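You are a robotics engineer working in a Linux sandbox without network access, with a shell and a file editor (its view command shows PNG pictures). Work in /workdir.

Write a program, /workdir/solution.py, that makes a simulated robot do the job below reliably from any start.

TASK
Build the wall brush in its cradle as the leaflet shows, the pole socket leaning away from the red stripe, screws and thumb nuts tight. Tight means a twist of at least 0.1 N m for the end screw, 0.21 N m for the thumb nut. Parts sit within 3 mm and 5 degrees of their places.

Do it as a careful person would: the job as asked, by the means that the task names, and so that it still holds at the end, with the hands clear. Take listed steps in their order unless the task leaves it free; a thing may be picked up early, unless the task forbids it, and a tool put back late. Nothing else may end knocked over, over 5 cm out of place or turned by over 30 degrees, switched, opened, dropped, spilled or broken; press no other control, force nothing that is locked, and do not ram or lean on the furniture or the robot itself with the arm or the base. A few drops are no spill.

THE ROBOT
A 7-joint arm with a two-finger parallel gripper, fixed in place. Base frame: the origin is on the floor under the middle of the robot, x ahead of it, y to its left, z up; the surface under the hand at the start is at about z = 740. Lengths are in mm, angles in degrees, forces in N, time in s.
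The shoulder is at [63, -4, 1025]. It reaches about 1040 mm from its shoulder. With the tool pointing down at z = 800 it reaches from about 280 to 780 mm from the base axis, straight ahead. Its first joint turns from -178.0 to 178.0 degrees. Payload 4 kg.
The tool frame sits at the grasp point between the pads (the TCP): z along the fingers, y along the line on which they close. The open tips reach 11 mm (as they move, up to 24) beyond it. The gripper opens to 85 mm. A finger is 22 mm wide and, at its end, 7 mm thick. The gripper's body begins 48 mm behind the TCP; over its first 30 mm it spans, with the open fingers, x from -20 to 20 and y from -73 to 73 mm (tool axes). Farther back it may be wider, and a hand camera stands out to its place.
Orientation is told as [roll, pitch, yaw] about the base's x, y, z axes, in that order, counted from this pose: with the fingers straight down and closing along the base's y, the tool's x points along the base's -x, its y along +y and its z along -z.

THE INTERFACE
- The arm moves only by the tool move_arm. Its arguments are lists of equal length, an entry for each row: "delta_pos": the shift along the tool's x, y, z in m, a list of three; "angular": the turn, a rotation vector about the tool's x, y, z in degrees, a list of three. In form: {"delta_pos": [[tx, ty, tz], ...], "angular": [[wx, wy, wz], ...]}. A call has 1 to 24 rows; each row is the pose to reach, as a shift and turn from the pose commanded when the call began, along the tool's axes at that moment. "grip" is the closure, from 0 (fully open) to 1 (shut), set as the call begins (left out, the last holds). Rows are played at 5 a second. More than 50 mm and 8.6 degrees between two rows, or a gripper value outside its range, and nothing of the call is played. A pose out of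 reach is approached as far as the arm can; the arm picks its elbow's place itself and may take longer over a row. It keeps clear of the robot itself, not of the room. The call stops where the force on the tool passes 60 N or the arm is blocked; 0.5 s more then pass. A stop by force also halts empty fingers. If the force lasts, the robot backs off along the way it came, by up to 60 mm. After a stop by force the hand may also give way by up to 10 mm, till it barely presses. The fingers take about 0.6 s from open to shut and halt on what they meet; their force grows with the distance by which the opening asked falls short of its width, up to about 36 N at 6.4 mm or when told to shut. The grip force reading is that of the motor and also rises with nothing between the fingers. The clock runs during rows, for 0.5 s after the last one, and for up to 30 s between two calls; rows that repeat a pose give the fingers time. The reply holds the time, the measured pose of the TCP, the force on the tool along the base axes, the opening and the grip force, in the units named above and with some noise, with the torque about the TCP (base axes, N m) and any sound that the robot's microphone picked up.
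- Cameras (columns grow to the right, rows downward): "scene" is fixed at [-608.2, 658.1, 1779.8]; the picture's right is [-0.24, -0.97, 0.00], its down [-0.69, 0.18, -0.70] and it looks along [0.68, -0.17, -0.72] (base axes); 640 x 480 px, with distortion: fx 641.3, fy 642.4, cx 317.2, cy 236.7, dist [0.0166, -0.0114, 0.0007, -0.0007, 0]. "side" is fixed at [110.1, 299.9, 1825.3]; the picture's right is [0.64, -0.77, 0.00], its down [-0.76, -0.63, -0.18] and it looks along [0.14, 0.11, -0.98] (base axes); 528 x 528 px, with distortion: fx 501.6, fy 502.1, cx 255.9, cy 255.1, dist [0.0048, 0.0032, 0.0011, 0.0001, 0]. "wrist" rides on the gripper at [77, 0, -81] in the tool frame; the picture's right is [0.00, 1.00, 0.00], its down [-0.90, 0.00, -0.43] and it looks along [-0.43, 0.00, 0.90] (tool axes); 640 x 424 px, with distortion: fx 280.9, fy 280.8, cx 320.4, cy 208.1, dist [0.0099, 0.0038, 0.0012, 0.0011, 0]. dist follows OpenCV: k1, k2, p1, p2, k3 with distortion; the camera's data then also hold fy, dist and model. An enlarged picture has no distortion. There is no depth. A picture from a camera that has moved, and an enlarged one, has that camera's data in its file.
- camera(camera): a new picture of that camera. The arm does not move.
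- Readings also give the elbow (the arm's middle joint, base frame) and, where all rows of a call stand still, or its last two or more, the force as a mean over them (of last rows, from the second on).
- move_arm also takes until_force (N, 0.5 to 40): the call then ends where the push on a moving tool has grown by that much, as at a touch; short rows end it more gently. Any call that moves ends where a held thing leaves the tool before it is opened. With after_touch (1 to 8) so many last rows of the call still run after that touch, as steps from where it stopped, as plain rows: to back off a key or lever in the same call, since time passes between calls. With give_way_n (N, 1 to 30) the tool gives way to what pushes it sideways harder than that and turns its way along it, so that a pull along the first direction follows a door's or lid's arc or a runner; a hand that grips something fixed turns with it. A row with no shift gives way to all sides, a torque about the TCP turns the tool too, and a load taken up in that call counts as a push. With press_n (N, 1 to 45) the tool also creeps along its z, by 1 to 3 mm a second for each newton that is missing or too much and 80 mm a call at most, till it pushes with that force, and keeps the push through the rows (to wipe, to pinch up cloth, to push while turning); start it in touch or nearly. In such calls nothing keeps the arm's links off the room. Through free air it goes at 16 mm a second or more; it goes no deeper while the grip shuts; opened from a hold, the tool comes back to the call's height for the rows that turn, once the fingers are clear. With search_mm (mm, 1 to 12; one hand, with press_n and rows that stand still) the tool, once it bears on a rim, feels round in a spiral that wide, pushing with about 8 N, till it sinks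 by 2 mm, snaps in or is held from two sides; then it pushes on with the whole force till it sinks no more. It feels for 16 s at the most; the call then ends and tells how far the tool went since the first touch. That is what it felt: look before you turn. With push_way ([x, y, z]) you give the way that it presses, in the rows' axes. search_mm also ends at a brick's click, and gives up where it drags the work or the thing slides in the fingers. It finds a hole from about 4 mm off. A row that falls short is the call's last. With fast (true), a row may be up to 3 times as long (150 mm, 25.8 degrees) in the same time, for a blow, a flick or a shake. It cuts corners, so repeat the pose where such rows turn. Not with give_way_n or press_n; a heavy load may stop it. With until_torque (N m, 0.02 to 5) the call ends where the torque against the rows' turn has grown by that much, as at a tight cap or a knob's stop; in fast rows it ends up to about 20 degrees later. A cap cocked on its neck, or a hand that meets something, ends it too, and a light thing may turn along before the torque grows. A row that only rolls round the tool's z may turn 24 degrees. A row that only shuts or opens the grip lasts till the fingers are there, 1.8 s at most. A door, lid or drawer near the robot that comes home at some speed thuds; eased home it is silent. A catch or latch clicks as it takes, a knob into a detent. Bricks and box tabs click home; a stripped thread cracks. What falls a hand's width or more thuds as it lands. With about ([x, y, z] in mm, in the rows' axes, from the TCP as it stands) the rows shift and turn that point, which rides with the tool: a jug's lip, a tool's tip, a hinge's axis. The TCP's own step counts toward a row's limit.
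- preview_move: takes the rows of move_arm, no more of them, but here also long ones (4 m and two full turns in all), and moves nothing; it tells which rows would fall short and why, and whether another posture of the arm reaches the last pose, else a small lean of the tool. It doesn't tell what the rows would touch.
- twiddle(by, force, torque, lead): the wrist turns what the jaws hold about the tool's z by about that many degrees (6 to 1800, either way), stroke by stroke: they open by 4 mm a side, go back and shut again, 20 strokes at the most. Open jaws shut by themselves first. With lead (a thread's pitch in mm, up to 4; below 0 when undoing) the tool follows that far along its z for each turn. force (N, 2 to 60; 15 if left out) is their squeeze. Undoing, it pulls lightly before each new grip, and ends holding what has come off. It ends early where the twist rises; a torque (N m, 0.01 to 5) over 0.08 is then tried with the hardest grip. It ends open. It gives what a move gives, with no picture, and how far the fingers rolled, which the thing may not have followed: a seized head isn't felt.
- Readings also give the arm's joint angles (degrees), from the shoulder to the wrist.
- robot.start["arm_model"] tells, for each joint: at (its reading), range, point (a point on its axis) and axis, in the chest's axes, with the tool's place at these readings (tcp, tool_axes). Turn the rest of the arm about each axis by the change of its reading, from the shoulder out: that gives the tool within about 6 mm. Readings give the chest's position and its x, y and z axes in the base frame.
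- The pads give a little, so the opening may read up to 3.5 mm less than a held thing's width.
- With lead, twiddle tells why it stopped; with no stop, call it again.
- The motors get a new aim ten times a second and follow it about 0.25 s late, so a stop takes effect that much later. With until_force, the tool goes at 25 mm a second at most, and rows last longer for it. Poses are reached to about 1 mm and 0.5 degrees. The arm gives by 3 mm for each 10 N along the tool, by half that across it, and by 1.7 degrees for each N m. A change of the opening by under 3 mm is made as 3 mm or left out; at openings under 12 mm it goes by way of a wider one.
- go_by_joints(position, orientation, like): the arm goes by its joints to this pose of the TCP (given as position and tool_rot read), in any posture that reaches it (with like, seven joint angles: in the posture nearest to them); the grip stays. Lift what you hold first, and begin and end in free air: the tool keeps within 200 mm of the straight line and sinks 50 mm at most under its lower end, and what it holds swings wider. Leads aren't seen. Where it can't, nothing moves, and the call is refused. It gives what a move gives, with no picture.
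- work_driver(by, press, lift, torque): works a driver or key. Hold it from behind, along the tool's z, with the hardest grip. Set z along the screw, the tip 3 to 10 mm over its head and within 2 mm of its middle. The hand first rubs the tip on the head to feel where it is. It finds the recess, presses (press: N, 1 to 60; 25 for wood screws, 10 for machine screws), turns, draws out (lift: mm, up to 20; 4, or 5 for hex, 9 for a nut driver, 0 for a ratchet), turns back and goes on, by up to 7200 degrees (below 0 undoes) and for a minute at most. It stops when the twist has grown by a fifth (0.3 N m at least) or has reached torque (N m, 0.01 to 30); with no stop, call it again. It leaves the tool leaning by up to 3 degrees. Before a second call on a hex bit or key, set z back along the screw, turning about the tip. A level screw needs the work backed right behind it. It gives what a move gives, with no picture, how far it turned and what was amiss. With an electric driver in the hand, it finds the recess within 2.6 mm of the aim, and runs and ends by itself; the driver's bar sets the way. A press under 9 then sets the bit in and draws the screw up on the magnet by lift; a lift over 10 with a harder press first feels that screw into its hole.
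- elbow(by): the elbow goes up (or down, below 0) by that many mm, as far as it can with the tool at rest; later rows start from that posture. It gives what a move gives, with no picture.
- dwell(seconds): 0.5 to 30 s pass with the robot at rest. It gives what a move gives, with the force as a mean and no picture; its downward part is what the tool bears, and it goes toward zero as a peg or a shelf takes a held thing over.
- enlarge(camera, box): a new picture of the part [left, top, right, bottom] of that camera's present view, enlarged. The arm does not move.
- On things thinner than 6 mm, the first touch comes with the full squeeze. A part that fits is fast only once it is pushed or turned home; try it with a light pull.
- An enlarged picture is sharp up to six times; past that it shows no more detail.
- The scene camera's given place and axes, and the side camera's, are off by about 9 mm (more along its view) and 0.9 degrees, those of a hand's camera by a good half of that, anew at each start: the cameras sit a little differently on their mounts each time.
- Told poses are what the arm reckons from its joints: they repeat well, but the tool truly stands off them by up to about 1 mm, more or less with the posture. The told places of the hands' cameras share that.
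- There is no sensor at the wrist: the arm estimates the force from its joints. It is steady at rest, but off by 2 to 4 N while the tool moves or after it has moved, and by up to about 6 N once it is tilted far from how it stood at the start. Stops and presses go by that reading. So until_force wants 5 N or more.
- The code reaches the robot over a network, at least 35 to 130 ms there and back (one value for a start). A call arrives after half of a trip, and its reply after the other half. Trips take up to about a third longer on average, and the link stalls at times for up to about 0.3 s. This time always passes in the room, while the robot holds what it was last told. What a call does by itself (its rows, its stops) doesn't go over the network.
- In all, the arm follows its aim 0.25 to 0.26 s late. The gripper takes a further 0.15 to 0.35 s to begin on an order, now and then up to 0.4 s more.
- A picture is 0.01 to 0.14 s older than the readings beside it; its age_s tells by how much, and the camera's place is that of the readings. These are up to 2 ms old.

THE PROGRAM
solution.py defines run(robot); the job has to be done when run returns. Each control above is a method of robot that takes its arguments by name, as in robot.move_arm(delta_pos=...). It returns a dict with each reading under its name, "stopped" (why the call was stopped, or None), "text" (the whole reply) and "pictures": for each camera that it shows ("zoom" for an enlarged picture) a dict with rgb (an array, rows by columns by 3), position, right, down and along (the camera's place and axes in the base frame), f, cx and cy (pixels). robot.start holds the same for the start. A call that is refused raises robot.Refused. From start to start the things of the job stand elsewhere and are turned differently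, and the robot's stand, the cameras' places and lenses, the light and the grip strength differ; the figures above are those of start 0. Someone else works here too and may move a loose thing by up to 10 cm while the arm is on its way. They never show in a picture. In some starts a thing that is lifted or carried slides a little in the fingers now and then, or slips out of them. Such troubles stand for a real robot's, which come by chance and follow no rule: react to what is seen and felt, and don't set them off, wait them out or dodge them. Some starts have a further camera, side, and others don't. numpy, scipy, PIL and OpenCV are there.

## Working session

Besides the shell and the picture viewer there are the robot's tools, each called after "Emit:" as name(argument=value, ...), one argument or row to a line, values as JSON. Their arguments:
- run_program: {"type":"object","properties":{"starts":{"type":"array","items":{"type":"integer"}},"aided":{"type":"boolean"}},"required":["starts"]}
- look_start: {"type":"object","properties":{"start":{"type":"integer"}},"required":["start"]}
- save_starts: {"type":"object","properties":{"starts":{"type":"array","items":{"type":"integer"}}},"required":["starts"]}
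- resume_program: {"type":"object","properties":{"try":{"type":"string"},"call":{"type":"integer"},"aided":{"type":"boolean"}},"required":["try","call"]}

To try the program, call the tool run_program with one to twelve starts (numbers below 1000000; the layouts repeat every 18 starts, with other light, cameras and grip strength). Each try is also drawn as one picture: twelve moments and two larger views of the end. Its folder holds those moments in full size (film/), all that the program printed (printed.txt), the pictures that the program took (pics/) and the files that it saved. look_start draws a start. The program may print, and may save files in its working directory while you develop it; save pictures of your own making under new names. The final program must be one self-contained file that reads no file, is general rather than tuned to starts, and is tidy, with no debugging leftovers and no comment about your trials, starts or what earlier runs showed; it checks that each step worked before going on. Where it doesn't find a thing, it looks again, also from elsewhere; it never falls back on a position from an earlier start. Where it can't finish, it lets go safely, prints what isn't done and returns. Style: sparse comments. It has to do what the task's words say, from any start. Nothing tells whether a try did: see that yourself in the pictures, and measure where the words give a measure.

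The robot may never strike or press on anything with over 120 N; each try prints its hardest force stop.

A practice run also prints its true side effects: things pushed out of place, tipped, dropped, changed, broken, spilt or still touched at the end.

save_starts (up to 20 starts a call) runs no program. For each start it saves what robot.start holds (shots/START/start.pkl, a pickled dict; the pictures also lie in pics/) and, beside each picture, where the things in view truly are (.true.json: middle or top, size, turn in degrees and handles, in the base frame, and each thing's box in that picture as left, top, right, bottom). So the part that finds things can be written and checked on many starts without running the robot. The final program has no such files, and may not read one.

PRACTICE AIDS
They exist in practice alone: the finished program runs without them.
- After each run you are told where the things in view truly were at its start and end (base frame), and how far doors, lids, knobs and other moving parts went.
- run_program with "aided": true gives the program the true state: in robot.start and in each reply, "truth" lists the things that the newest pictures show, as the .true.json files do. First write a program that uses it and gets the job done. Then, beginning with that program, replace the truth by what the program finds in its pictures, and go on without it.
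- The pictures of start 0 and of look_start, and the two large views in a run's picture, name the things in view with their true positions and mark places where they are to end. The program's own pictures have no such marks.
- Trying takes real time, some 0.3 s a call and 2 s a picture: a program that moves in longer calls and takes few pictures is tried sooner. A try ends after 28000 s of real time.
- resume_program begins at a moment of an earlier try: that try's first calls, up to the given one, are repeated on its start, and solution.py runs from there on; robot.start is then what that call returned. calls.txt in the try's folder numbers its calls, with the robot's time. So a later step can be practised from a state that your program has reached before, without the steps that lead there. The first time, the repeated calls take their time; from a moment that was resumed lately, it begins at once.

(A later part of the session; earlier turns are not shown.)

```bash
cd /workdir; cat dev/p8_*.py
```

```text
# ---------------------------------------------------------------- grasps

Grasp = collections.namedtuple('Grasp', 'pose width cost final spare', defaults=[16])


def pinch(width, floor, spin, lean, x=0.0, roll=0.0):
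    """The tool's pose in a part's frame, with the lowest corner of the fingers at the height of floor."""
    rise = np.abs(np.sin(np.radians([lean, roll]))) @ [11, width / 2 + 7.5]
    return shift(x, 0, floor + rise) @ turn(z=spin) @ turn(x=roll) @ turn(y=lean) @ TOOL_DOWN @ shift(z=-fingertip(width))


@functools.lru_cache(None)
def grasps(shape):
    """Ways to hold a part; those that are not final only serve to fetch it nearer."""
    def tilted(lean):
        return abs(lean) * (1 if lean > 0 else 1.6)

    if isinstance(shape, Fallen):
        return list(righting_pinches(shape))
    if shape in (FRAME, BACK):
        return [Grasp(pinch(50, 1 if roll else 2, spin, lean, x, roll), 50, tilted(lean) + abs(x) / 3 + 4 * abs(roll), not roll)
                for spin in (0, 180) for lean in range(-24, 33, 4) for x in (0, -12, 12, -24, 24, -40, 40)
                for roll in (0, -3, 3, -6, 6, -9, 9) if (shape is FRAME or abs(x) < 30) and not (roll and x % 24)]
    if shape is SOCKET:
        return [Grasp(TUBE @ shift(z=66) @ turn(z=spin) @ turn(y=lean) @ TOOL_DOWN, 30,
                      0.3 * abs(wrap(spin - 90, 180)) + 0.3 * tilted(lean)
                      + 0.5 * slope(TUBE @ turn(z=spin) @ turn(y=lean)), True)
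                for spin in range(0, 360, 15) for lean in range(-45, 46, 5)]
    if shape is NUT:
        return [Grasp(pinch(28, 6, spin, lean), 28, tilted(lean), lean == 0)
                for spin in range(0, 360, 15) for lean in (0, 6, 12, 18, 26, 34, -8, -16)]
    if shape is SCREW:
        return [screw_pinch(spin, lean, offset) for spin in range(0, 360, 90) for lean in range(-36, 37, 4)
                for offset in (0, -8.5, 8.5) if offset * lean <= 70]
    if shape is UPRIGHT:
        return [Grasp(pinch(11, 16, spin, lean), 11, tilted(lean), True)
                for spin in range(0, 360, 15) for lean in range(-14, 29, 7)]
    if shape is DRIVER:
        return [Grasp(shift(z=154) @ turn(z=spin) @ TOOL_DOWN, 28, 0, True) for spin in range(0, 360, 60)]
    return [Grasp(pinch(width, floor, spin, lean), width, tilted(lean) + 4 * (floor - 33), width < 40 and -16 <= lean <= 28)
            for spin, width in ((0, 36), (90, 46), (180, 36), (270, 46))
            for lean in range(-28, 41, 4) for floor in (33, 39.5)]


def screw_pinch(spin, lean, offset):
    """By the head, or else end to end; the more the pads lean, the nearer their low corner takes it."""
    width, along = (26, 13) if spin % 180 else (11, 22.7)
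    pose, point = pinch(width, 0.6, spin, lean), apply(SCREW_AXIS, [0, 0, along])
    corner = offset or -np.sign(lean) * max(11 - 3 / max(abs(np.sin(np.radians(lean))), 0.1), 0)
    level = pose[:3, 0] * [1, 1, 0]
    pose = shift(*level * (apply(inv(pose), point)[0] - corner) / (level @ level)) @ pose
    final = spin == 180 and -32 <= lean <= -8 and not offset
    return Grasp(pose, width, abs(lean + 20) if final else abs(lean) + 25 * (width > 11) + 2 * abs(offset), final)


def righting_pinches(shape):
    """Pinches on a fallen part; with the final ones the hand clears the table after the part is turned up, too."""
    def clear(pose):
        return apply(pose, finger_points(shape.width))[:, 2].min() > 0.4 and apply(pose, BODY_POINTS)[:, 2].min() > 9

    for spin, lean in itertools.product((90, 270), range(-64, 65, 4)):
        pose = shift(*shape.spot) @ turn(z=spin) @ turn(y=lean) @ TOOL_DOWN @ shift(z=6 - fingertip(shape.width))
        after = slope(shape.righted @ pose @ TOOL_DOWN)
        final = after < 66 and clear(shape.righted @ pose)
        if clear(pose):
            yield Grasp(pose, shape.width, max(abs(lean), after * final) / 2 + 8 * (lean < 0), final)


def turned(shape, pose):
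    """The poses of a part that are as good as this one."""
    if shape is SCREW:
        return [pose @ SCREW_AXIS @ turn(z=angle) @ inv(SCREW_AXIS) for angle in range(0, 360, 10)]
    return [pose @ turn(z=angle) for angle in range(0, 360, shape.period or 15)]


def alike(shape, pose, like):
    return min(turned(shape, pose), key=lambda other: gap(other, like)[1])


def drawn_back(shape, tool):
    """The tool's pose with the fingers clear of the part."""
    return tool @ shift(z=-{SOCKET: 58, DRIVER: 66}.get(shape, 42))


# ---------------------------------------------------------------- taking and putting

class Handler(Bench):
    """Takes things up and puts them down."""

    def room(self, poses, opening, boxes):
        """The fingers' clearance, or that of the body of the hand less a margin."""
        return min(self.arm.clearance(poses, finger_points(opening), boxes).min(),
                   self.arm.clearance(poses, BODY_POINTS, boxes).min() - 5)

    def pickings(self, thing, pose, choices):
        """Those grasps that the arm can make on the thing at this pose, each with a cost."""
        arm, boxes = self.arm, placed(shift(z=-3 * (thing.shape is SCREW)), self.obstacles(thing, sunk=10))
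        tools = np.array([[pose @ grasp.pose, drawn_back(thing.shape, pose @ grasp.pose)] for grasp in choices])
        slack = arm.slack(tools).reshape(-1, 2).min(1)
        out = []
        for i in sorted(np.flatnonzero(slack > 2), key=lambda i: choices[i].cost)[:260]:
            for spare in (16, 8):
                room = self.room([tools[i, 0], tools[i, 0] @ shift(z=-20), tools[i, 1]], choices[i].width + spare, boxes)
                if room > 1:
                    cost = choices[i].cost + 3 * max(8 - room, 0) + max(10 - slack[i], 0) + 2 * (16 - spare)
                    out.append((cost, choices[i]._replace(spare=spare)))
                if not -4 < room <= 1:
                    break
            if len(out) >= 70:
                break
        return out

    def choose(self, pickings, targets, boxes, limit=160):
        """The best grasp and target, as (cost, grasp, target), or None."""
        pairs = [(cost, grasp, target) for cost, grasp in pickings for target in targets]
        if not pairs:
            return None
        tools = np.array([target @ grasp.pose for _, grasp, target in pairs])
        slack = np.minimum(self.arm.slack(tools), self.arm.slack(shift(z=45) @ tools))
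        costs = np.array([pair[0] for pair in pairs]) + 0.7 * np.maximum(20 - slack, 0)
        best = None
        for i in [i for i in np.argsort(costs) if slack[i] > 3][:limit]:
            if best and costs[i] > best[0]:
                break
            _, grasp, target = pairs[i]
            room = self.room([tools[i], shift(z=45) @ tools[i]], round(grasp.width) + 12, boxes)
            cost = costs[i] + 2 * max(14 - room, 0)
            if room > 2 and (not best or cost < best[0]):
                best = cost, grasp, target
        return best

    def free_places(self, thing, shape):
        """Lists of poses in which the thing, as this shape, can be left within easy reach, the best first."""
        if shape is DRIVER:
            hole = self.loose(TOOL_BLOCK).pose @ DRIVER_HOLE
            yield from ([hole], turned(DRIVER, hole))
            return
        points = Plan(self.cradle.pose, (460, 260), 20).points(0).reshape(-1, 3)
        boxes, cloud, small = boxes_of(self.others(thing)), skin(shape.boxes, 12), min(shape.radius, 30)
        room = np.min([distance(points + UP * z, boxes) for z in (5, 45, 90)] + [inset(self.outline, points)], 0)
        cost = (np.maximum(small + 50 - room, 0) * 4 + np.abs(norm((points - self.arm.shoulder)[:, :2]) - 560)
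                + 0.25 * norm(points - thing.place))
        tried = [np.zeros(3)]
        for point in points[[i for i in np.argsort(cost) if room[i] > small + 12]]:
            poses = [shift(*point) @ turn(z=yaw) for yaw in range(0, 360, 20)] * bool(norm(tried - point).min() > 25)
            poses = [pose for pose in poses if distance(apply(pose, cloud), boxes).min() > 12
                     and inset(self.outline, apply(pose, cloud)).min() > 0]
            if poses:
                tried.append(point)
                yield poses

    def plan(self, thing, targets):
        """A grasp, where to go with it, and whether that is a target or first a place on the table."""
        shape, choices = thing.shape, grasps(thing.shape)
        finals = sorted((grasp for grasp in choices if grasp.final), key=lambda grasp: grasp.cost)
        if isinstance(shape, Fallen):
            stands = itertools.islice(self.free_places(thing, shape.following), 5)
            targets = [place @ shape.righted for places in stands for place in places]
            beyond = self.obstacles(thing, sunk=16)
        else:
            targets = [target @ inv(shape.rest) for target in targets]
            beneath = [other for other in self.things if other.built and other.shape is not SOCKET]
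            beyond = self.obstacles(thing, *([] if shape.kind in (SCREW, DRIVER) else beneath))
        direct = self.choose(self.pickings(thing, thing.pose, finals), targets, beyond)
        note('plan', shape.name, direct and (round(direct[0]), direct[1].spare, untwist(direct[1].pose @ TOOL_DOWN)))  #dev
        pickings = [] if shape is DRIVER or (direct and direct[0] < 60) else self.pickings(thing, thing.pose, choices)
        for places in itertools.islice(self.free_places(thing, shape), 0 if not pickings else 4 if direct else 20):
            options = []
            for place in places:
                first = self.choose(pickings, [place], self.obstacles(thing, sunk=16), 12)
                then = first and self.choose(self.pickings(thing, place, finals[:30]), targets, beyond)
                if then and (not direct or then[0] < direct[0] - 20):
                    options.append((first[0] + 2 * then[0], first[1], place))
            if options:
                return min(options, key=lambda option: option[0])[1:] + (False,)
        if direct:
            return direct[1], direct[2], True
        raise Trouble(f'the {shape.name} cannot be reached')

    def take(self, kind, targets):
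        """Grips a loose part so that it can go to one of the targets, and returns that target."""
        for _ in range(12):
            target = self.go_for(self.loose(kind), targets)
            if self.held:
                return target
        raise Trouble(f'the {kind.name} could not be taken')

    def go_for(self, thing, targets):
        """Takes the thing, or else does what must come first: finds it anew, fetches it nearer or sets it up."""
        shape, planned, self.sought = thing.shape, thing.pose, thing
        grasp, target, direct = self.plan(thing, targets)
        if abs(self.arm.asked - grasp.width - grasp.spare) > 1:
            self.arm.grip(grasp.width + grasp.spare)
        self.travel(drawn_back(shape, planned @ grasp.pose))
        if not self.sight(thing):
            self.search(thing)
        elif np.less(gap(planned, thing.pose), (6, 12)).all():
            self.pick(thing, grasp)
            if shape is UPRIGHT:
                thing.shape, self.in_hand, target = SCREW, self.in_hand @ shape.rest, target @ shape.rest
            self.check_hold(fresh=True)
            if not direct:
                self.set_down(target)
            elif isinstance(shape, Fallen):
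                thing.shape, self.in_hand = shape.following, self.in_hand @ inv(shape.righted)
                self.set_down(target @ inv(shape.righted))
        return target

    def pick(self, thing, grasp):
        arm, goal = self.arm, thing.pose @ grasp.pose
        arm.line(drawn_back(thing.shape, goal) @ shift(z=8))
        if arm.line(goal, step=4, until_force=9):
            raise Trouble(f'the fingers met something at the {thing.shape.name}')
        if gap(arm.pose, goal)[0] > 0.7:
            arm.settle(goal, 0.5)
        arm.grip(0)
        note('pick', thing.shape.name, arm.opening, arm.reply['gripper_force'], arm.force, untwist(inv(goal) @ arm.pose))  #dev
        if not -4.5 < arm.opening - grasp.width < (4 if thing.shape.kind is DRIVER else 2):
            arm.grip(grasp.width + grasp.spare)
            raise Trouble(f'the fingers did not close on the {thing.shape.name}')
        askew = untwist(inv(goal) @ arm.pose) * [1, 0, 1, 0, 1, 0]
        self.held, self.in_hand, arm.load = thing, inv(grasp.pose @ twist(askew)), arm.opening
        rise = 82 if thing.shape is DRIVER else 44 if thing.place[2] > self.level + 5 else 14
        arm.line(arm.within_reach(shift(z=rise) @ arm.pose), step=6)

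    def tool_for(self, pose):
        return pose @ inv(self.in_hand)

    def check_hold(self, fresh=False):
        """Measures how the part sits in the fingers."""
        shape = self.held.shape
        if shape is not DRIVER and not isinstance(shape, Fallen):
            pose, mark = self.held_screw() if shape is SCREW else self.held_face(fresh)
            if mark < 0.3:
                raise Trouble(f'the {shape.name} is not seen in the fingers')
            self.in_hand = pose

    def held_face(self, fresh):
        """A fresh hold may be off to the side; later the part may have slid down or been pushed askew."""
        shape = self.held.shape
        view = self.view_of(shape, self.arm.pose @ self.in_hand, 8)
        spread = (1.5, 1.5, 0.5, 0.5, 0.5, 1) if fresh else (0.15, 0.15, 3, 0.3, 0.3, 1)
        pose, share = best_of(fit(shape, self.in_hand @ shift(z=-slid), [view], spread, held=True)
                              for slid in ([0] if fresh else [0, 4, 8]))
        loose, better = fit(shape, self.in_hand, [view], (5, 5, 5, 8, 8, 8), (9, 7, 4, 2, 1, 0.6), held=True)
        note('hold', shape.name, share, untwist(inv(self.in_hand) @ pose), better, untwist(inv(self.in_hand) @ loose), err(shape, self.arm.pose @ pose), show=(view, shape, view.tool @ pose))  #dev
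        return (loose, better) if better > share + 0.2 else (pose, share)

    def held_screw(self):
        view = self.eye.look(surround((self.arm.pose @ self.in_hand)[:3, 3], 25))
        pose, mark = snug(SCREW, view.tool @ self.in_hand, view, (1.5, 1.2, 0.5, 0, 1.5, 5))
        note('outline', mark, untwist(inv(view.tool @ self.in_hand) @ pose), err(SCREW, pose), show=(view, SCREW, pose))  #dev
        return inv(view.tool) @ pose, mark

    def gauge_driver(self, spot):
        """Touches a flat spot with the bit to learn how far it reaches."""
        arm = self.arm
        touching = shift(*spot - (arm.pose @ self.in_hand)[:3, 3]) @ arm.pose
        arm.line(shift(z=32) @ touching)
        if not arm.line(shift(z=-14) @ touching, step=1.5, until_force=7):
            raise Trouble('the bit touched nothing')
        self.in_hand[2, 3] += (arm.pose @ self.in_hand)[2, 3] - spot[2]
        arm.line(shift(z=24) @ arm.pose)
        self.sight_bit()

    def sight_bit(self):
        """Measures how the screwdriver leans in the fingers."""
        for reach in (2.5, 14):
            view = self.eye.look(surround((self.arm.pose @ self.in_hand)[:3, 3], 18 + reach))
            bit, mark = snug(BIT, view.tool @ self.in_hand, view, (reach, reach, 0, 0, 0, 12))
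            note('bit', mark, untwist(inv(view.tool @ self.in_hand) @ bit), 'tip', (inv(view.tool) @ bit)[:3, 3], err(DRIVER, bit), show=(view, BIT, bit))  #dev
            if mark > 0.42:
                x, y = (inv(view.tool @ self.in_hand) @ bit)[:2, 3]
                self.in_hand = self.in_hand @ shift(x, y) @ turn(*np.degrees(np.array([y, -x]) / self.in_hand[2, 3]))
                return

    def lower(self, target, force=8.0):
        """Sinks the part straight onto the target till it bears; returns how far it stays above."""
        arm, goal = self.arm, self.tool_for(target)
        height = arm.pose[2, 3] - goal[2, 3]
        steps = np.r_[np.arange(height - 3, 3, -3), np.arange(min(3, height - 0.5), -4, -0.8)]
        arm.play([shift(z=z) @ goal for z in steps], until_force=force)
        note('lower', self.held.shape.name, str(arm.reply['stopped'])[:30], arm.force, untwist(inv(target) @ arm.pose @ self.in_hand))  #dev
        return arm.pose[2, 3] - goal[2, 3]

    def feel_in(self, target, reach, press=10.0):
        """Feels round for the opening with the part bearing on its rim; returns how far it stays above."""
        arm = self.arm
        arm.play([arm.pose], rest=1, press_n=press, search_mm=reach, push_way=(-arm.pose[2, :3]).tolist())
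        note('feel', arm.reply['text'].replace('\n', ' | ')[:60], arm.reply['stopped'], arm.reply['text'][-300:].replace('\n', ' | '), arm.force, untwist(inv(target) @ arm.pose @ self.in_hand))  #dev
        return arm.pose[2, 3] - self.tool_for(target)[2, 3]

    def seat(self, target, height, within=1.8):
        """Brings the part home from this height above its place."""
        for reach in (3, 5):
            self.arm.settle(self.tool_for(shift(z=height) @ target))
            if self.lower(target) < within or self.feel_in(target, reach) < within:
                return
            self.arm.line(self.tool_for(shift(z=height + 6) @ target), step=8)
            self.check_hold()
        raise Trouble(f'the {self.held.shape.name} did not go home')

    def release(self, pose):
        arm, thing = self.arm, self.held
        thing.pose, self.held, self.sought = pose, None, None
        arm.grip(arm.opening + 12)
        arm.line(arm.within_reach(drawn_back(thing.shape, arm.pose)), step=10)
        return thing

    def set_down(self, place):
        """Puts the screwdriver into its block, or a part on the bare table."""
        if self.held.shape is DRIVER:
            return self.sheathe(place)
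        self.travel(self.arm.within_reach(self.tool_for(shift(z=22) @ place)))
        self.check_hold()
        self.arm.line(self.tool_for(shift(z=9) @ place))
        self.lower(place)
        return self.release(place)

    def sheathe(self, place):
        block = self.loose(TOOL_BLOCK)
        self.travel(self.tool_for(shift(z=96) @ place))
        spin = heading(inv(block.pose) @ place)
        if not self.sight(block):
            self.search(block)
            raise Trouble('the tool block has moved')
        self.gauge_driver(apply(block.pose, [20, 0, TOOL_BLOCK.top]))
        place = block.pose @ DRIVER_HOLE @ turn(z=spin)
        self.seat(place, 70, 6)
        driver = self.release(place)
        if not self.sight(driver):
            self.sought = driver
            raise Trouble('the screwdriver does not stand in its block')
        return driver

    def put_away(self):
        thing = self.held
        picking = [(0, Grasp(inv(self.in_hand), self.arm.opening, 0, False))]
        for places in self.free_places(thing, thing.shape):
            choice = self.choose(picking, places, self.obstacles(thing, sunk=16))
            if choice:
                return self.set_down(choice[2])
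        raise Trouble(f'there is no room to put the {thing.shape.name} down')

    def recover(self):
        """Frees the hand after a step that went wrong, and looks again at the part that it was after."""
        arm, thing, self.sought = self.arm, self.held or self.sought, None
        if self.held and arm.load is None:
            self.held, thing.pose = None, shift(*(arm.pose @ self.in_hand)[:2, 3], self.level)
            arm.grip(40)
        else:
            arm.line(arm.within_reach(shift(z=45) @ arm.pose if self.held else arm.pose @ shift(z=-45)), step=8)
        if arm.bumped and self.cradle:
            arm.bumped = False
            self.chart_anew('the way is barred')
        if self.held:
            self.put_away()
        elif thing in self.things and not thing.built:
            self.search(thing)
```

```bash
cd /workdir; cat dev/p9_*.py; cat dev/sab.py; cat dev/devrun.py
```

```text
# ---------------------------------------------------------------- the job

BLOCKS = (WHITE, BLACK, YELLOW, BLACK, WHITE)
SCREW_TWIST, NUT_TWIST = 0.24, 0.32
HEAD_LOOSE, HEAD_TIGHT, SCREW_PITCH, RECESS = 9.0, 3.9, 1.0, 3.4
NUT_START, NUT_TRAVEL, NUT_PITCH, STROKE = 30.5, 7.5, 1.25, 75.0


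class Job(Handler):
    def __init__(self, robot):
        super().__init__(robot)
        self.tight, self.hand_clear = set(), False

    def built(self, shape, x=0):
        """The part that is built in at this place along the cradle, or None."""
        return next((thing for thing in self.things if thing.shape is shape and thing.built
                     and abs(apply(inv(self.cradle.pose), thing.place)[0] - x) < 20), None)

    def remeasure(self, thing, around=None):
        """Fits a built part afresh from where the hand is; True if it is in its place."""
        view = self.view_of(thing.shape, thing.pose) if around is None else self.eye.look(around)
        veils = boxes_of(self.others(thing, self.cradle))
        if self.held:
            veils += placed(self.arm.pose @ self.in_hand, self.held.shape.boxes)
        pose, share = fit(thing.shape, thing.pose, [view], (2, 2, 0.05, 0.02, 0.02, 0.6), (4, 2, 1, 0.6), veils)
        note('remeasure', thing.shape.name, share, untwist(inv(thing.pose) @ pose), err(thing.shape, pose), show=(view, thing.shape, pose))  #dev
        found = share > 0.4 and np.less(gap(pose, thing.pose), (5, 4)).all()
        if found:
            thing.pose = pose
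        return found

    def confirm(self, check, thing):
        """Makes the check from here, and if it fails, from two other places."""
        for skip in (0, 12):
            if check(thing):
                return True
            self.travel(self.vantage(thing.place, 230, skip))
        return check(thing)

    def build_in(self, pose):
        thing = self.release(pose)
        if not self.confirm(self.remeasure, thing):
            raise Trouble(f'the {thing.shape.name} is not seen in its place')
        thing.built = True

    def lay_frame(self):
        place = self.cradle.pose @ shift(z=LEDGE)
        target = self.take(FRAME, turned(FRAME, place))
        self.travel(self.tool_for(shift(z=26) @ target))
        self.check_hold()
        self.seat(target, 12)
        self.build_in(place)

    def set_block(self, shape, x):
        frame, window = self.built(FRAME), shift(x, 0, FRAME.top - 38)
        target = self.take(shape, turned(shape, frame.pose @ window))
        self.travel(self.tool_for(shift(z=62) @ target))
        self.arm.line(self.tool_for(shift(z=50) @ target))
        self.check_hold()
        self.remeasure(frame, surround(apply(frame.pose, [x, 0, FRAME.top]), 80))
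        target = alike(shape, frame.pose @ window, target)
        self.arm.settle(self.tool_for(shift(z=42) @ target), 0.9)
        if self.arm.line(self.tool_for(shift(z=19) @ target), step=3, until_force=8) and self.feel_in(target, 6) > 24:
            raise Trouble('the bristles missed the window')
        self.seat(target, 17, 8)  # the fingers reach below the cap, so it slides the last bit by itself
        self.build_in(target)

    def lay_back(self):
        place = self.built(FRAME).pose @ shift(z=FRAME.top)
        target = self.take(BACK, turned(BACK, place))
        self.travel(self.tool_for(shift(z=30) @ target))
        self.check_hold()
        self.seat(target, 13)
        self.build_in(place)
        self.travel(self.vantage(place[:3, 3], 280))
        self.remeasure(self.built(BACK))

    def find_head(self, head):
        """Measures where a screw's head stands; False if there is none."""
        view = self.eye.look(surround(head.place, 20))
        veils = placed(self.arm.pose @ self.in_hand, self.held.shape.boxes) if self.held else ()
        pose, mark = snug(HEAD, head.pose, view, (3, 3, 0, 0, 0, 0), veils)
        note('head', mark, untwist(inv(head.pose) @ pose), show=(view, HEAD, pose))  #dev
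        if mark > 0.5:
            head.pose = pose
        return mark > 0.5

    def find_hole(self, hole):
        """Where the hole shows between the fingers that hold a screw over it."""
        view = self.eye.look(surround(hole[:3, 3], 16))
        seen, mark = snug(HOLE, hole, view, (3.5, 3.5, 0, 0, 0, 0), placed(view.tool @ self.in_hand, SCREW.boxes))
        note('hole', mark, untwist(inv(hole) @ seen)[:2], 'ahead', (seen - hole)[:3, 3] @ unit(view.tool[:3, 2] * [1, 1, 0]), show=(view, HOLE, seen))  #dev
        return seen if mark > 0.45 else hole

    def stand_screw(self, x):
        hole = self.built(BACK).pose @ shift(x, 0, BACK.top)
        head = hole @ shift(z=HEAD_LOOSE)
        fell_in = self.misses(SCREW, hole) and self.confirm(self.find_head, Thing(HEAD, head))
        if not fell_in:
            screw = self.insert_screw(hole)
            if not self.confirm(self.find_head, Thing(HEAD, head)):
                self.sought = screw
                raise Trouble('the screw does not stand in its hole')
            self.things.remove(screw)
        self.things.append(Thing(HEAD, head, built=True))

    def insert_screw(self, hole):
        arm = self.arm
        target = self.take(SCREW, turned(SCREW, hole @ shift(z=-4) @ inv(SCREW_AXIS)))
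        self.travel(self.tool_for(shift(z=36) @ target))
        self.check_hold()
        for ahead in (0, -1.7, 1.7, -3.2, 3.2, 0):
            arm.line(self.tool_for(shift(z=15) @ target), step=8)
            self.check_hold()
            aim = shift(*ahead * np.cross(UP, arm.pose[:3, 1])) @ self.find_hole(hole)
            place = alike(SCREW, aim @ shift(z=-8) @ inv(SCREW_AXIS), target)
            arm.settle(self.tool_for(shift(z=13) @ place), 0.5, (self.in_hand @ SCREW_AXIS)[:3, 3])
            if self.lower(place) < 1.8:
                break
        else:
            if self.feel_in(place, 4) > 1.8:
                raise Trouble('the screw did not go into its hole')
        return self.release(place)

    def poised(self, point):
        """The tool straight down with the bit's tip at the point and the last joint wound back for a stroke."""
        poses = [tool_pose(point, yaw) @ shift(*-self.in_hand[:3, 3]) for yaw in range(0, 360, 10)]
        return poses[np.abs(self.arm.posture(poses)[0][:, 6] - 130).argmin()]

    def turn_screw(self, head):
        """One stroke, in steps that get short near the end; tells if the bit kept its recess and the twist rose."""
        arm, tip, start = self.arm, self.in_hand[:3, 3], self.poised(head.place + 3 * UP)
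        home = self.built(BACK).place[2] + BACK.top + HEAD_TIGHT
        arm.settle(start, 0.5, tip)
        arm.line(shift(z=-8) @ start, step=1, until_force=5)
        turned, firm, seated = 0.0, 0, False
        while firm == 1 or (firm == 0 and turned < (270 if seated else 90)):
            step = 12.0 if firm else 90.0 if head.place[2] > home + 1.6 else 22.5
            arm.roll(step, 8, about=tip.tolist(), press_n=7)
            turned += step
            seated = abs((arm.pose @ self.in_hand)[2, 3] + RECESS - head.place[2]) < 1.6
            note('step', step, (arm.pose @ self.in_hand)[:3, 3] - head.place, head.place[2] - home, arm.force, arm.reply['moment'][2])  #dev
            head.pose[2, 3] = max(head.place[2] - seated * SCREW_PITCH * step / 360, home)
            firm = firm + 1 if seated and arm.reply['moment'][2] > SCREW_TWIST else 0
        arm.line(shift(z=24) @ arm.pose, step=8)
        arm.roll(-turned, 23)
        arm.raise_elbow()
        return seated, firm > 1

    def drive_screw(self, x):
        back, head = self.built(BACK), self.built(HEAD, x)
        if not self.held:
            self.take(DRIVER, turned(DRIVER, shift(z=20) @ head.pose))
        self.travel(self.poised(head.place + 32 * UP))
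        seated = False
        for _ in range(16):
            if not seated:
                self.gauge_driver(apply(back.pose, [x - 23 * np.sign(x), 0, BACK.top]))
            self.arm.line(self.poised(head.place + 18 * UP))
            self.sight_bit()
            if norm(self.in_hand[:2, 3]) > 8:
                raise Trouble('the screwdriver sits askew in the fingers')
            if not self.find_head(head):
                if not self.confirm(self.find_head, head):
                    self.things.remove(head)
                    raise Trouble('the screw is not in its hole')
                self.travel(self.poised(head.place + 18 * UP))
            seated, tight = self.turn_screw(head)
            if tight:
                return self.tight.add(x)
        raise Trouble('the screw did not come tight')

    def driver_stowed(self):
        return any(thing.shape is DRIVER for thing in self.others())

    def stow_driver(self):
        if self.held:
            self.put_away()
        elif self.loose(DRIVER).shape is not DRIVER:
            self.go_for(self.loose(DRIVER), [])

    def set_socket(self):
        back = self.built(BACK)
        self.take(SOCKET, [back.pose @ shift(z=BACK.top)])
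        self.travel(self.tool_for(back.pose @ shift(z=BACK.top + 42)))
        self.check_hold()
        self.remeasure(back)
        self.seat(back.pose @ shift(z=BACK.top), 25)
        self.build_in(back.pose @ shift(z=BACK.top))

    def stroke_start(self, x, sunk=0.0):
        """The tool's pose on a nut, such that a stroke from there clears the socket's tube."""
        nut, spin = self.built(BACK).pose @ shift(x, 0, NUT_START), 55 if x < 0 else 200
        return shift(z=-sunk) @ min((nut @ pinch(28, 6, spin + side, 0) for side in (0, 180)),
                                    key=lambda pose: abs(self.arm.posture(pose @ turn(z=STROKE / 2))[0][0, 6]))

    def stroke(self, start, squeeze=15, torque=NUT_TWIST, by=STROKE):
        """Turns a nut by one stroke and rolls back; returns how far that draws it down and whether the twist rose."""
        arm = self.arm
        reply = arm.call('twiddle', by=by, force=squeeze, torque=torque, lead=NUT_PITCH)
        arm.asked = arm.opening
        arm.line(start, spin=8)
        return reply['fingers rolled'] / 360 * NUT_PITCH, 'twist' in (reply['stopped'] or '')

    def find_nut(self, nut):
        """Measures how high a nut sits on its stud; False if it is not there."""
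        view = self.view_of(NUT, nut.pose)
        pose, share = fit(NUT, nut.pose, [view], (0.5, 0.5, 5, 0.02, 0.02, 0))
        note('nut', share, untwist(inv(nut.pose) @ pose), err(NUT, pose), show=(view, NUT, pose))  #dev
        if share > 0.3:
            nut.pose = shift(z=pose[2, 3] - nut.place[2]) @ nut.pose
        return share > 0.3

    def confirm_nut(self, nut):
        """Lifts the hand off the nut and returns how far the nut is down."""
        self.arm.line(shift(z=30) @ self.arm.pose, step=8)
        if not self.confirm(self.find_nut, nut):
            nut.built, self.sought = False, nut
            raise Trouble('the thumb nut is not on its stud')
        return self.sunk(nut)

    def sunk(self, nut):
        return self.built(BACK).place[2] + NUT_START - nut.place[2]

    def start_nut(self, x):
        back = self.built(BACK)

        def target():
            return shift(*apply(back.pose, [x, 0, NUT_START])) @ turn(z=heading(self.stroke_start(x) @ self.in_hand))

        self.take(NUT, turned(NUT, back.pose @ shift(x, 0, NUT_START)))
        self.travel(self.tool_for(shift(z=32) @ target()))
        self.check_hold()
        self.remeasure(back)
        self.seat(target(), 10)
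        nut = self.held
        nut.pose, nut.built, self.held, self.arm.load = target(), True, None, None
        self.stroke(self.arm.pose)
        self.confirm_nut(nut)

    def tighten_nut(self, x):
        arm, nut = self.arm, self.built(NUT, x)
        sunk, firm = np.clip(self.sunk(nut), 0, NUT_TRAVEL), 0
        if gap(arm.pose, shift(z=30) @ self.stroke_start(x, sunk))[0] > 8:
            arm.grip(44)
            self.travel(shift(z=30) @ self.stroke_start(x, sunk))
        arm.line(shift(z=22) @ self.stroke_start(x, sunk))
        if arm.line(self.stroke_start(x, sunk), step=4, until_force=9):
            raise Trouble('the fingers met something at the thumb nut')
        for _ in range(44):
            drawn, rose = self.stroke(self.stroke_start(x, sunk), 15 if sunk < NUT_TRAVEL - 0.5 else 45)
            sunk, firm = min(sunk + drawn, NUT_TRAVEL), firm + 1 if rose else 0
            if firm == 2:
                self.stroke(self.stroke_start(x, sunk), 45, NUT_TWIST + 0.15, 30)
                break
        nut.pose = shift(z=self.sunk(nut) - sunk) @ nut.pose
        if self.confirm_nut(nut) < NUT_TRAVEL / 2 or firm < 2:
            raise Trouble('the thumb nut is not tight on the socket')
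        self.tight.add(x)

    def stand_back(self):
        self.travel(self.vantage(self.built(BACK).place, 330))
        self.hand_clear = True

    def steps_left(self):
        """The steps that are not done, in their order, each as its name, its method and the method's arguments."""
        steps = [(self.cradle, 'finding the cradle', self.get_bearings),
                 (self.built(FRAME), 'the frame', self.lay_frame)]
        steps += [(self.built(shape, x), f'the {shape.name} at {x} mm', self.set_block, shape, x)
                  for shape, x in zip(BLOCKS, WINDOWS)]
        steps += [(self.built(BACK), 'the back', self.lay_back)]
        steps += [(self.built(HEAD, x), f'the screw at {x} mm', self.stand_screw, x) for x in SCREW_HOLES]
        steps += [(x in self.tight, f'tightening the screw at {x} mm', self.drive_screw, x) for x in SCREW_HOLES]
        steps += [(self.driver_stowed(), 'putting the screwdriver back', self.stow_driver),
                  (self.built(SOCKET), 'the socket', self.set_socket)]
        for x in STUDS:
            steps += [(self.built(NUT, x), f'the thumb nut at {x} mm', self.start_nut, x),
                      (x in self.tight, f'tightening the thumb nut at {x} mm', self.tighten_nut, x)]
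        steps += [(self.hand_clear, 'taking the hand away', self.stand_back)]
        return [step for done, *step in steps if not done]

    def free_hand(self):
        """Recovers from a step that went wrong; as a last resort it lowers what it holds and lets go."""
        for _ in range(4):
            try:
                return self.recover()
            except Exception as trouble:
                print(f'recovering: {trouble}')
                note('TROUBLE recovering', trouble, '' if isinstance(trouble, Trouble) else traceback.format_exc())  #dev
        if self.held:
            with contextlib.suppress(Trouble):
                self.arm.line(shift(z=self.level - self.arm.pose[2, 3]) @ self.arm.pose, step=5, until_force=8)
                self.release(self.arm.pose @ self.in_hand)

    def build(self):
        tries = collections.Counter()
        while self.steps_left():
            name, method, *arguments = self.steps_left()[0]
            tries[name] += 1
            if tries[name] > 6:
                return
            try:
                method(*arguments)
                stepped(self, name)  #dev
            except Exception as trouble:
                print(f'{name}: {trouble}')
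                note('TROUBLE', name, trouble, '' if isinstance(trouble, Trouble) else traceback.format_exc())  #dev
                self.free_hand()
                stepped(self, 'recovery')  #dev


def run(robot):
    job = Job(robot)
    job.build()
    left = [step[0] for step in job.steps_left()]
    print('Not done: ' + '; '.join(left) if left else 'The brush is built.')

MAXT, MAXC = 12, 760
def experiment(job):
    rnd=np.random.default_rng(int(job.eye.whole['rgb'].sum())); arm=job.arm
    mode=int(rnd.integers(4)); left={0:[FRAME,BACK,SCREW],1:[WHITE,BLACK,YELLOW,BLACK,WHITE],2:[SCREW,SCREW,SOCKET,NUT,NUT],3:[BLACK,WHITE,BACK,NUT]}[mode]
    note('mode',mode); job.tight|=set(SCREW_HOLES)|set(STUDS)
    plain=arm.travel; last=[None]
    def travel(goal,points,boxes):
        th=job.held
        if th and th.shape in left and last[0]!=job.steps_left()[0][0]:
            path=arm.route(goal,points,boxes); c=np.array([(inv(job.cradle.pose)@p@job.in_hand)[:3,3] for p in path])
            over=np.flatnonzero((abs(c[:,0])<165)&(abs(c[:,1])<42)&(c[:,2]>45))
            if len(over) and c[-1,2]>45 and abs(c[-1,1])<20:
                i=int(rnd.choice(over[:max(len(over)*3//4,1)])); left.remove(th.shape); last[0]=job.steps_left()[0][0]
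                if i>2: plain(path[i-2],points,boxes)
                arm.load=None; arm.asked=arm.opening+14
                arm.play(path[max(i-1,0):i+1],rest=2,grip=float(1-arm.asked/85)); note('DROP',th.shape.name,c[i],len(over))
                raise Trouble('it slipped from the fingers')
        plain(goal,points,boxes)
    arm.travel=travel
    anew=job.chart_anew; n=[0]
    def chart_anew(reason):
        n[0]+=1
        if n[0]>2: raise Halt
        anew(reason)
    job.chart_anew=chart_anew
    job.build()


import pickle, base64, time, traceback
np.set_printoptions(suppress=True, precision=1, linewidth=200)
NM={'brush frame':FRAME,'brush back':BACK,'vinyl bristle block':WHITE,'concrete bristle block':BLACK,'grout bristle block':YELLOW,'pole socket':SOCKET,'thumb nut':NUT,'tool block':TOOL_BLOCK,'end screw':SCREW,'frame rest':REST,'screw block':SCREW_BLOCK,'leaflet':LEAFLET,'cross screwdriver':DRIVER}
SHAPES={s.name:s for s in list(NM.values())+[CRADLE,HEAD]}
SHAPES.update({f'{k.name}#{i}':s for k in list(SHAPES.values()) for i,s in enumerate(k.fallen)})
KEY={v:k for k,v in SHAPES.items()}
DEV=dict(n=0,truth=[],log=[],shown=0)
def err(shape,pose):
    pose=pose@shape.rest; shape=shape.kind
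    c=[t for t in DEV['truth'] if NM.get(t['name']) is shape]
    if not c: return ''
    pts=skin(shape.boxes,50); mid=apply(pose,(pts.min(0)+pts.max(0))/2)
    t=min(c,key=lambda t:norm(mid-t['centre']))
    return f"[true {np.array(t['centre'])-mid} y{wrap(t['yaw']-heading(pose),shape.period or 1e-9):.0f} t{t['tilt']}]"
def note(*a,show=None):
    line=f"{DEV['n']} "+' '.join(f'{x:.2f}' if isinstance(x,(float,np.floating)) else str(x) for x in a)
    open('notes.txt','a').write(line+'\n')
    if a[0]=='TROUBLE':
        DEV['troubles']=DEV.get('troubles',0)+1
        if DEV['troubles']>=globals().get('MAXT',6): raise Halt
    if show:
        v,sh,T=show; im=np.clip(v.colours[...,::-1],0,255).astype(np.uint8).copy()
        for p in v.project(apply(T,contour(v,sh,T)[0])):
            if abs(p).max()<5000: cv2.circle(im,(int(round(p[0]*16)),int(round(p[1]*16))),10,(0,255,0),-1,cv2.LINE_AA,4)
        cv2.imwrite(f"fit_{DEV['n']:04d}_{a[0]}.jpg",im)
class Proxy:
    def __init__(s,robot): s._r=robot; s.clock=0; s.start=robot.start; s.Refused=robot.Refused
    def __getattr__(s,name):
        f=getattr(s._r,name)
        def g(**k):
            DEV['n']+=1; DEV['made']=DEV.get('made',0)+1
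            if DEV['made']>globals().get('MAXC',1250): raise Halt
            r=f(**k); s.clock=r.get('clock') or s.clock
            if r.get('position') is not None: open('moves.txt','a').write(f"{DEV['n']} {name} {len(k.get('delta_pos',[]))} {np.array(k.get('delta_pos',[[0]])[-1])*1000} {np.array(k.get('angular',[[0]])[-1])} -> {r['position']} {r['tool_rot']} F{r['contact_force']} M{r.get('moment')} w{r['gripper_width']} q{r['joint angles']} {r['stopped'] or ''}\n")
            if r.get('truth') and r.get('pictures'): DEV['truth']=r['truth']
            if name not in('move_arm','enlarge','elbow') and (name!='twiddle' or r['stopped']): note(name,k,r['text'][:900].replace('\n',' | '))
            elif r.get('stopped') and 'until_force' not in k: note('stopped',r['stopped'])
            for l in r['text'].split('\n'):
                if 'sound' in l or 'thud' in l or 'click' in l: note('sound',l[:200])
            return r
        return g
def dump(job,i):
    st=dict(v2=1,i=i,n=DEV['n'],things=[(KEY[t.shape],t.pose,t.built) for t in job.things],error=job.eye.error,balance=job.eye.balance,
            outline=job.outline,level=job.level,middle=getattr(job,'middle',0),asked=job.arm.asked,load=job.arm.load,
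            held=job.things.index(job.held) if job.held else None,in_hand=job.in_hand,tight=job.tight,reply={k:v for k,v in job.arm.reply.items() if k not in('pictures','truth')},
            start={k:(v if k!='pictures' else {'wrist':dict(v['wrist'],rgb=v['wrist']['rgb'].shape)}) for k,v in job.arm.robot.start.items() if k!='truth'})
    pickle.dump(st,open(f"ck_{DEV['n']:04d}_{i}.pkl",'wb'))
def restore(robot,st):
    now=robot.start; s=st['start']; s['pictures']['wrist']['rgb']=np.zeros(s['pictures']['wrist']['rgb'],np.uint8)
    robot.start=s; job=Job(robot)
    job.arm.read(now if now.get('position') is not None else st.get('reply',{})); job.tight=st.get('tight',set())
    job.things=[Thing(SHAPES[n],p,b) for n,p,b in st['things']]; job.cradle=job.things[0]
    job.eye.error,job.eye.balance,job.outline,job.level,job.middle,job.unknown=st['error'],st['balance'],st['outline'],st['level'],st['middle'],0.0
    job.arm.asked,job.arm.load,job.in_hand=st['asked'],st['load'],st['in_hand']; job.held=None if st['held'] is None else job.things[st['held']]
    if 'v2' not in st:
        m=job.eye.told_mount.copy(); m[:3,3]=76.9,0,-81.5; b=TOOL_DOWN[:3,:3]@(job.eye.told_mount-m)[:3,3]
        job.eye.error=inv(job.eye.told_mount)@m@job.eye.error
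        for t in job.things: t.pose=shift(*-b)@t.pose
    DEV['n']=st['n']; return job
class Halt(BaseException): pass
def stepped(job,name):
    note('== done',name,job.arm.robot.clock,round(time.process_time())); DEV['i']=DEV.get('i',0)+1; dump(job,DEV['i'])
    if name==LAST: raise Halt
def run(robot):
    robot=Proxy(robot)
    if STATE: st=pickle.loads(base64.b64decode(STATE)); job=restore(robot,st); DEV['i']=st['i']
    else: job=Job(robot)
    DEV['job']=job
    try: experiment(job) if 'experiment' in globals() else job.build()
    except Halt: pass
    left=[step[0] for step in job.steps_left()]; note('END',left[:2]); print('Not done: '+left[0] if left else 'The brush is built.')
```

```bash
cd /workdir; cat dev/off.py; cat /tmp/t9.py; cat /tmp/ed.py; cat dev/ev.sh; cat dev/build.py; nproc
```

```text
import os; os.chdir('/tmp')
exec(open('/workdir/dev/load.py').read())
exec(open('/workdir/dev/devrun.py').read())
class R0:
    start={}; Refused=Exception
def offline(ck):
    st=pickle.load(open(ck,'rb')); r=R0(); r.start={}
    return restore(r,st)
def note(*a,show=None): print(*a)

import json
def picture(job,f,opening,tool):
    m=json.load(open(f[:-4]+'.json')); m['rgb']=cv2.imread(f)[...,::-1]; return View(job.eye,m,tool,opening)
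def drawsil(v,items,crop=None):
    im=np.clip(v.colours[...,::-1],0,255).astype(np.uint8).copy()
    for sh,T,col in items:
        for p in v.project(apply(T,contour(v,sh,T)[0])): cv2.circle(im,(int(round(p[0]*16)),int(round(p[1]*16))),9,col,-1,cv2.LINE_AA,4)
    if crop:
        c=v.project(items[0][1][:3,3]); k=scale_at(v,items[0][1][:3,3])*crop/160
        im=cv2.warpAffine(im,np.array([[k,0,c[0]-160*k],[0,k,c[1]-160*k]]),(320,320),flags=cv2.WARP_INVERSE_MAP|cv2.INTER_LINEAR)
    return im
def zooms(d): return sorted(glob.glob(f'/workdir/runs/{d}/pics/*_zoom.png'),key=lambda f:int(os.path.basename(f).split('_')[0]))
def shots(d,job):
    """{call number: View} of a try"""
    calls=[int(l.split()[0].rstrip('.:')) for l in open(f'/workdir/runs/{d}/calls.txt') if 'enlarge' in l]
    w={int(l.split()[0]):float(l.split(' w')[-1].split()[0]) for l in (x.split(' q[')[0] for x in open(f'/workdir/runs/{d}/moves.txt'))}
    P={}
    for l in open(f'/workdir/runs/{d}/moves.txt'):
        m=re.search(r'-> (\[.*?\]) (\[.*?\])',l); T=shift(*eval(m[1])); T[:3,:3]=Rotation.from_euler('xyz',eval(m[2]),degrees=True).as_matrix(); P[int(l.split()[0])]=T@TOOL_DOWN
    class D(dict):
        def __missing__(s,n): k=max(k for k in w if k<=n); return picture(job,s.files[n],w[k],P[k])
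    o=D(); o.files=dict(list(zip(calls[::-1],zooms(d)[::-1]))[::-1]); return o
def tile(ims,cols,scale=1,out='/tmp/m.png'):
    ims=[cv2.resize(i,None,fx=scale,fy=scale,interpolation=cv2.INTER_AREA) for i in ims]
    h,w=max(i.shape[0] for i in ims),max(i.shape[1] for i in ims)
    ims=[np.pad(i,((0,h-i.shape[0]),(0,w-i.shape[1]),(0,0))) for i in ims]; ims+=[ims[0]*0]*(-len(ims)%cols)
    cv2.imwrite(out,np.vstack([np.hstack(ims[i:i+cols]) for i in range(0,len(ims),cols)]))
def cks(d): return sorted(glob.glob(f'/workdir/runs/{d}/ck_*.pkl'))
import glob
exec(open('/workdir/dev/off.py').read())
def err(*a): return ''
# block in its window, seen in the two search pictures of each failed try
for d,kind,ns in (('032_start68',YELLOW,(127,130)),('032_start56',WHITE,(81,86)),('032_start62',BLACK,(176,178))):
    ck=[c for c in cks(d) if int(c.split('_')[-2])==ns[1]][0]; job=offline(ck); S=shots(d,job)
    it=iter(ns); job.look_down=lambda *a,**k: S[next(it)]
    mid={YELLOW:(437,363),WHITE:(396,466),BLACK:(397,397)}[kind]
    t=time.time(); f=job.seek_on_things(kind,np.array([*mid,job.level])); print(d,f and f.place,time.time()-t)
    job.things.append(f); 
    if f:
        x={YELLOW:0,WHITE:-96,BLACK:48}[kind]; g,tg,direct=job.plan(f,turned(kind,job.built(FRAME).pose@shift(x,0,-26))); print(direct,untwist(g.pose@TOOL_DOWN))

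def sub(f,a,b):
    f='/workdir/dev/'+f; s=open(f).read(); assert s.count(a)==1,(f,a,s.count(a)); open(f,'w').write(s.replace(a,b))
def between(f,a,b,new):
    f='/workdir/dev/'+f; s=open(f).read(); assert s.count(a)==1,(f,a,s.count(a)); i=s.index(a); j=s.index(b,i); open(f,'w').write(s[:i]+new+s[j:])
#!/bin/bash
# events of a try: ev.sh TRY FROM TO [width]
grep -E 'DROP|TROUBLE|recognise|perched| sight | plan | pick |done' /workdir/runs/$1/notes.txt | awk -v a=$2 -v b=$3 '$1>=a && $1<=b' | sed -E 's/array//g; s/\. *([],])/\1/g; s/ +/ /g; s/\( ?\[ ?/[/g; s/\]\)/]/g; s/(recognise \[[^)]*\)(, [^)]*\))?).*/\1/; s/(perched \[[^)]*\)(, [^)]*\))?)[^t]*/\1 /; s/(plan [a-z ]+\([0-9]+).*/\1/; s/(pick [a-z ]+[0-9.]+).*/\1/; s/(sight [a-z ]+[-0-9.]+) \[[^]]*\]/\1/' | cut -c1-${4:-150}
"""build.py final | dev [last] [ck.pkl] [experiment.py]"""
import sys,glob,base64
src=''.join(open(f).read() for f in sorted(glob.glob('/workdir/dev/p[1-9]*_*.py')))
if sys.argv[1]=='final':
    src=''.join(l for l in src.splitlines(True) if not l.rstrip().endswith('#dev'))
else:
    a=sys.argv[2:]; last=[x for x in a if not x.endswith(('.pkl','.py'))]; ck=[x for x in a if x.endswith('.pkl')]; ex=[x for x in a if x.endswith('.py')]
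    src+=open('/workdir/dev/devrun.py').read()+f"\nLAST={last[0] if last else None!r}\nSTATE={base64.b64encode(open(ck[0],'rb').read()) if ck else None!r}\n"
    for e in ex: src+=open(e).read()
compile(src,'solution.py','exec'); open('/workdir/solution.py','w').write(src)
2
```

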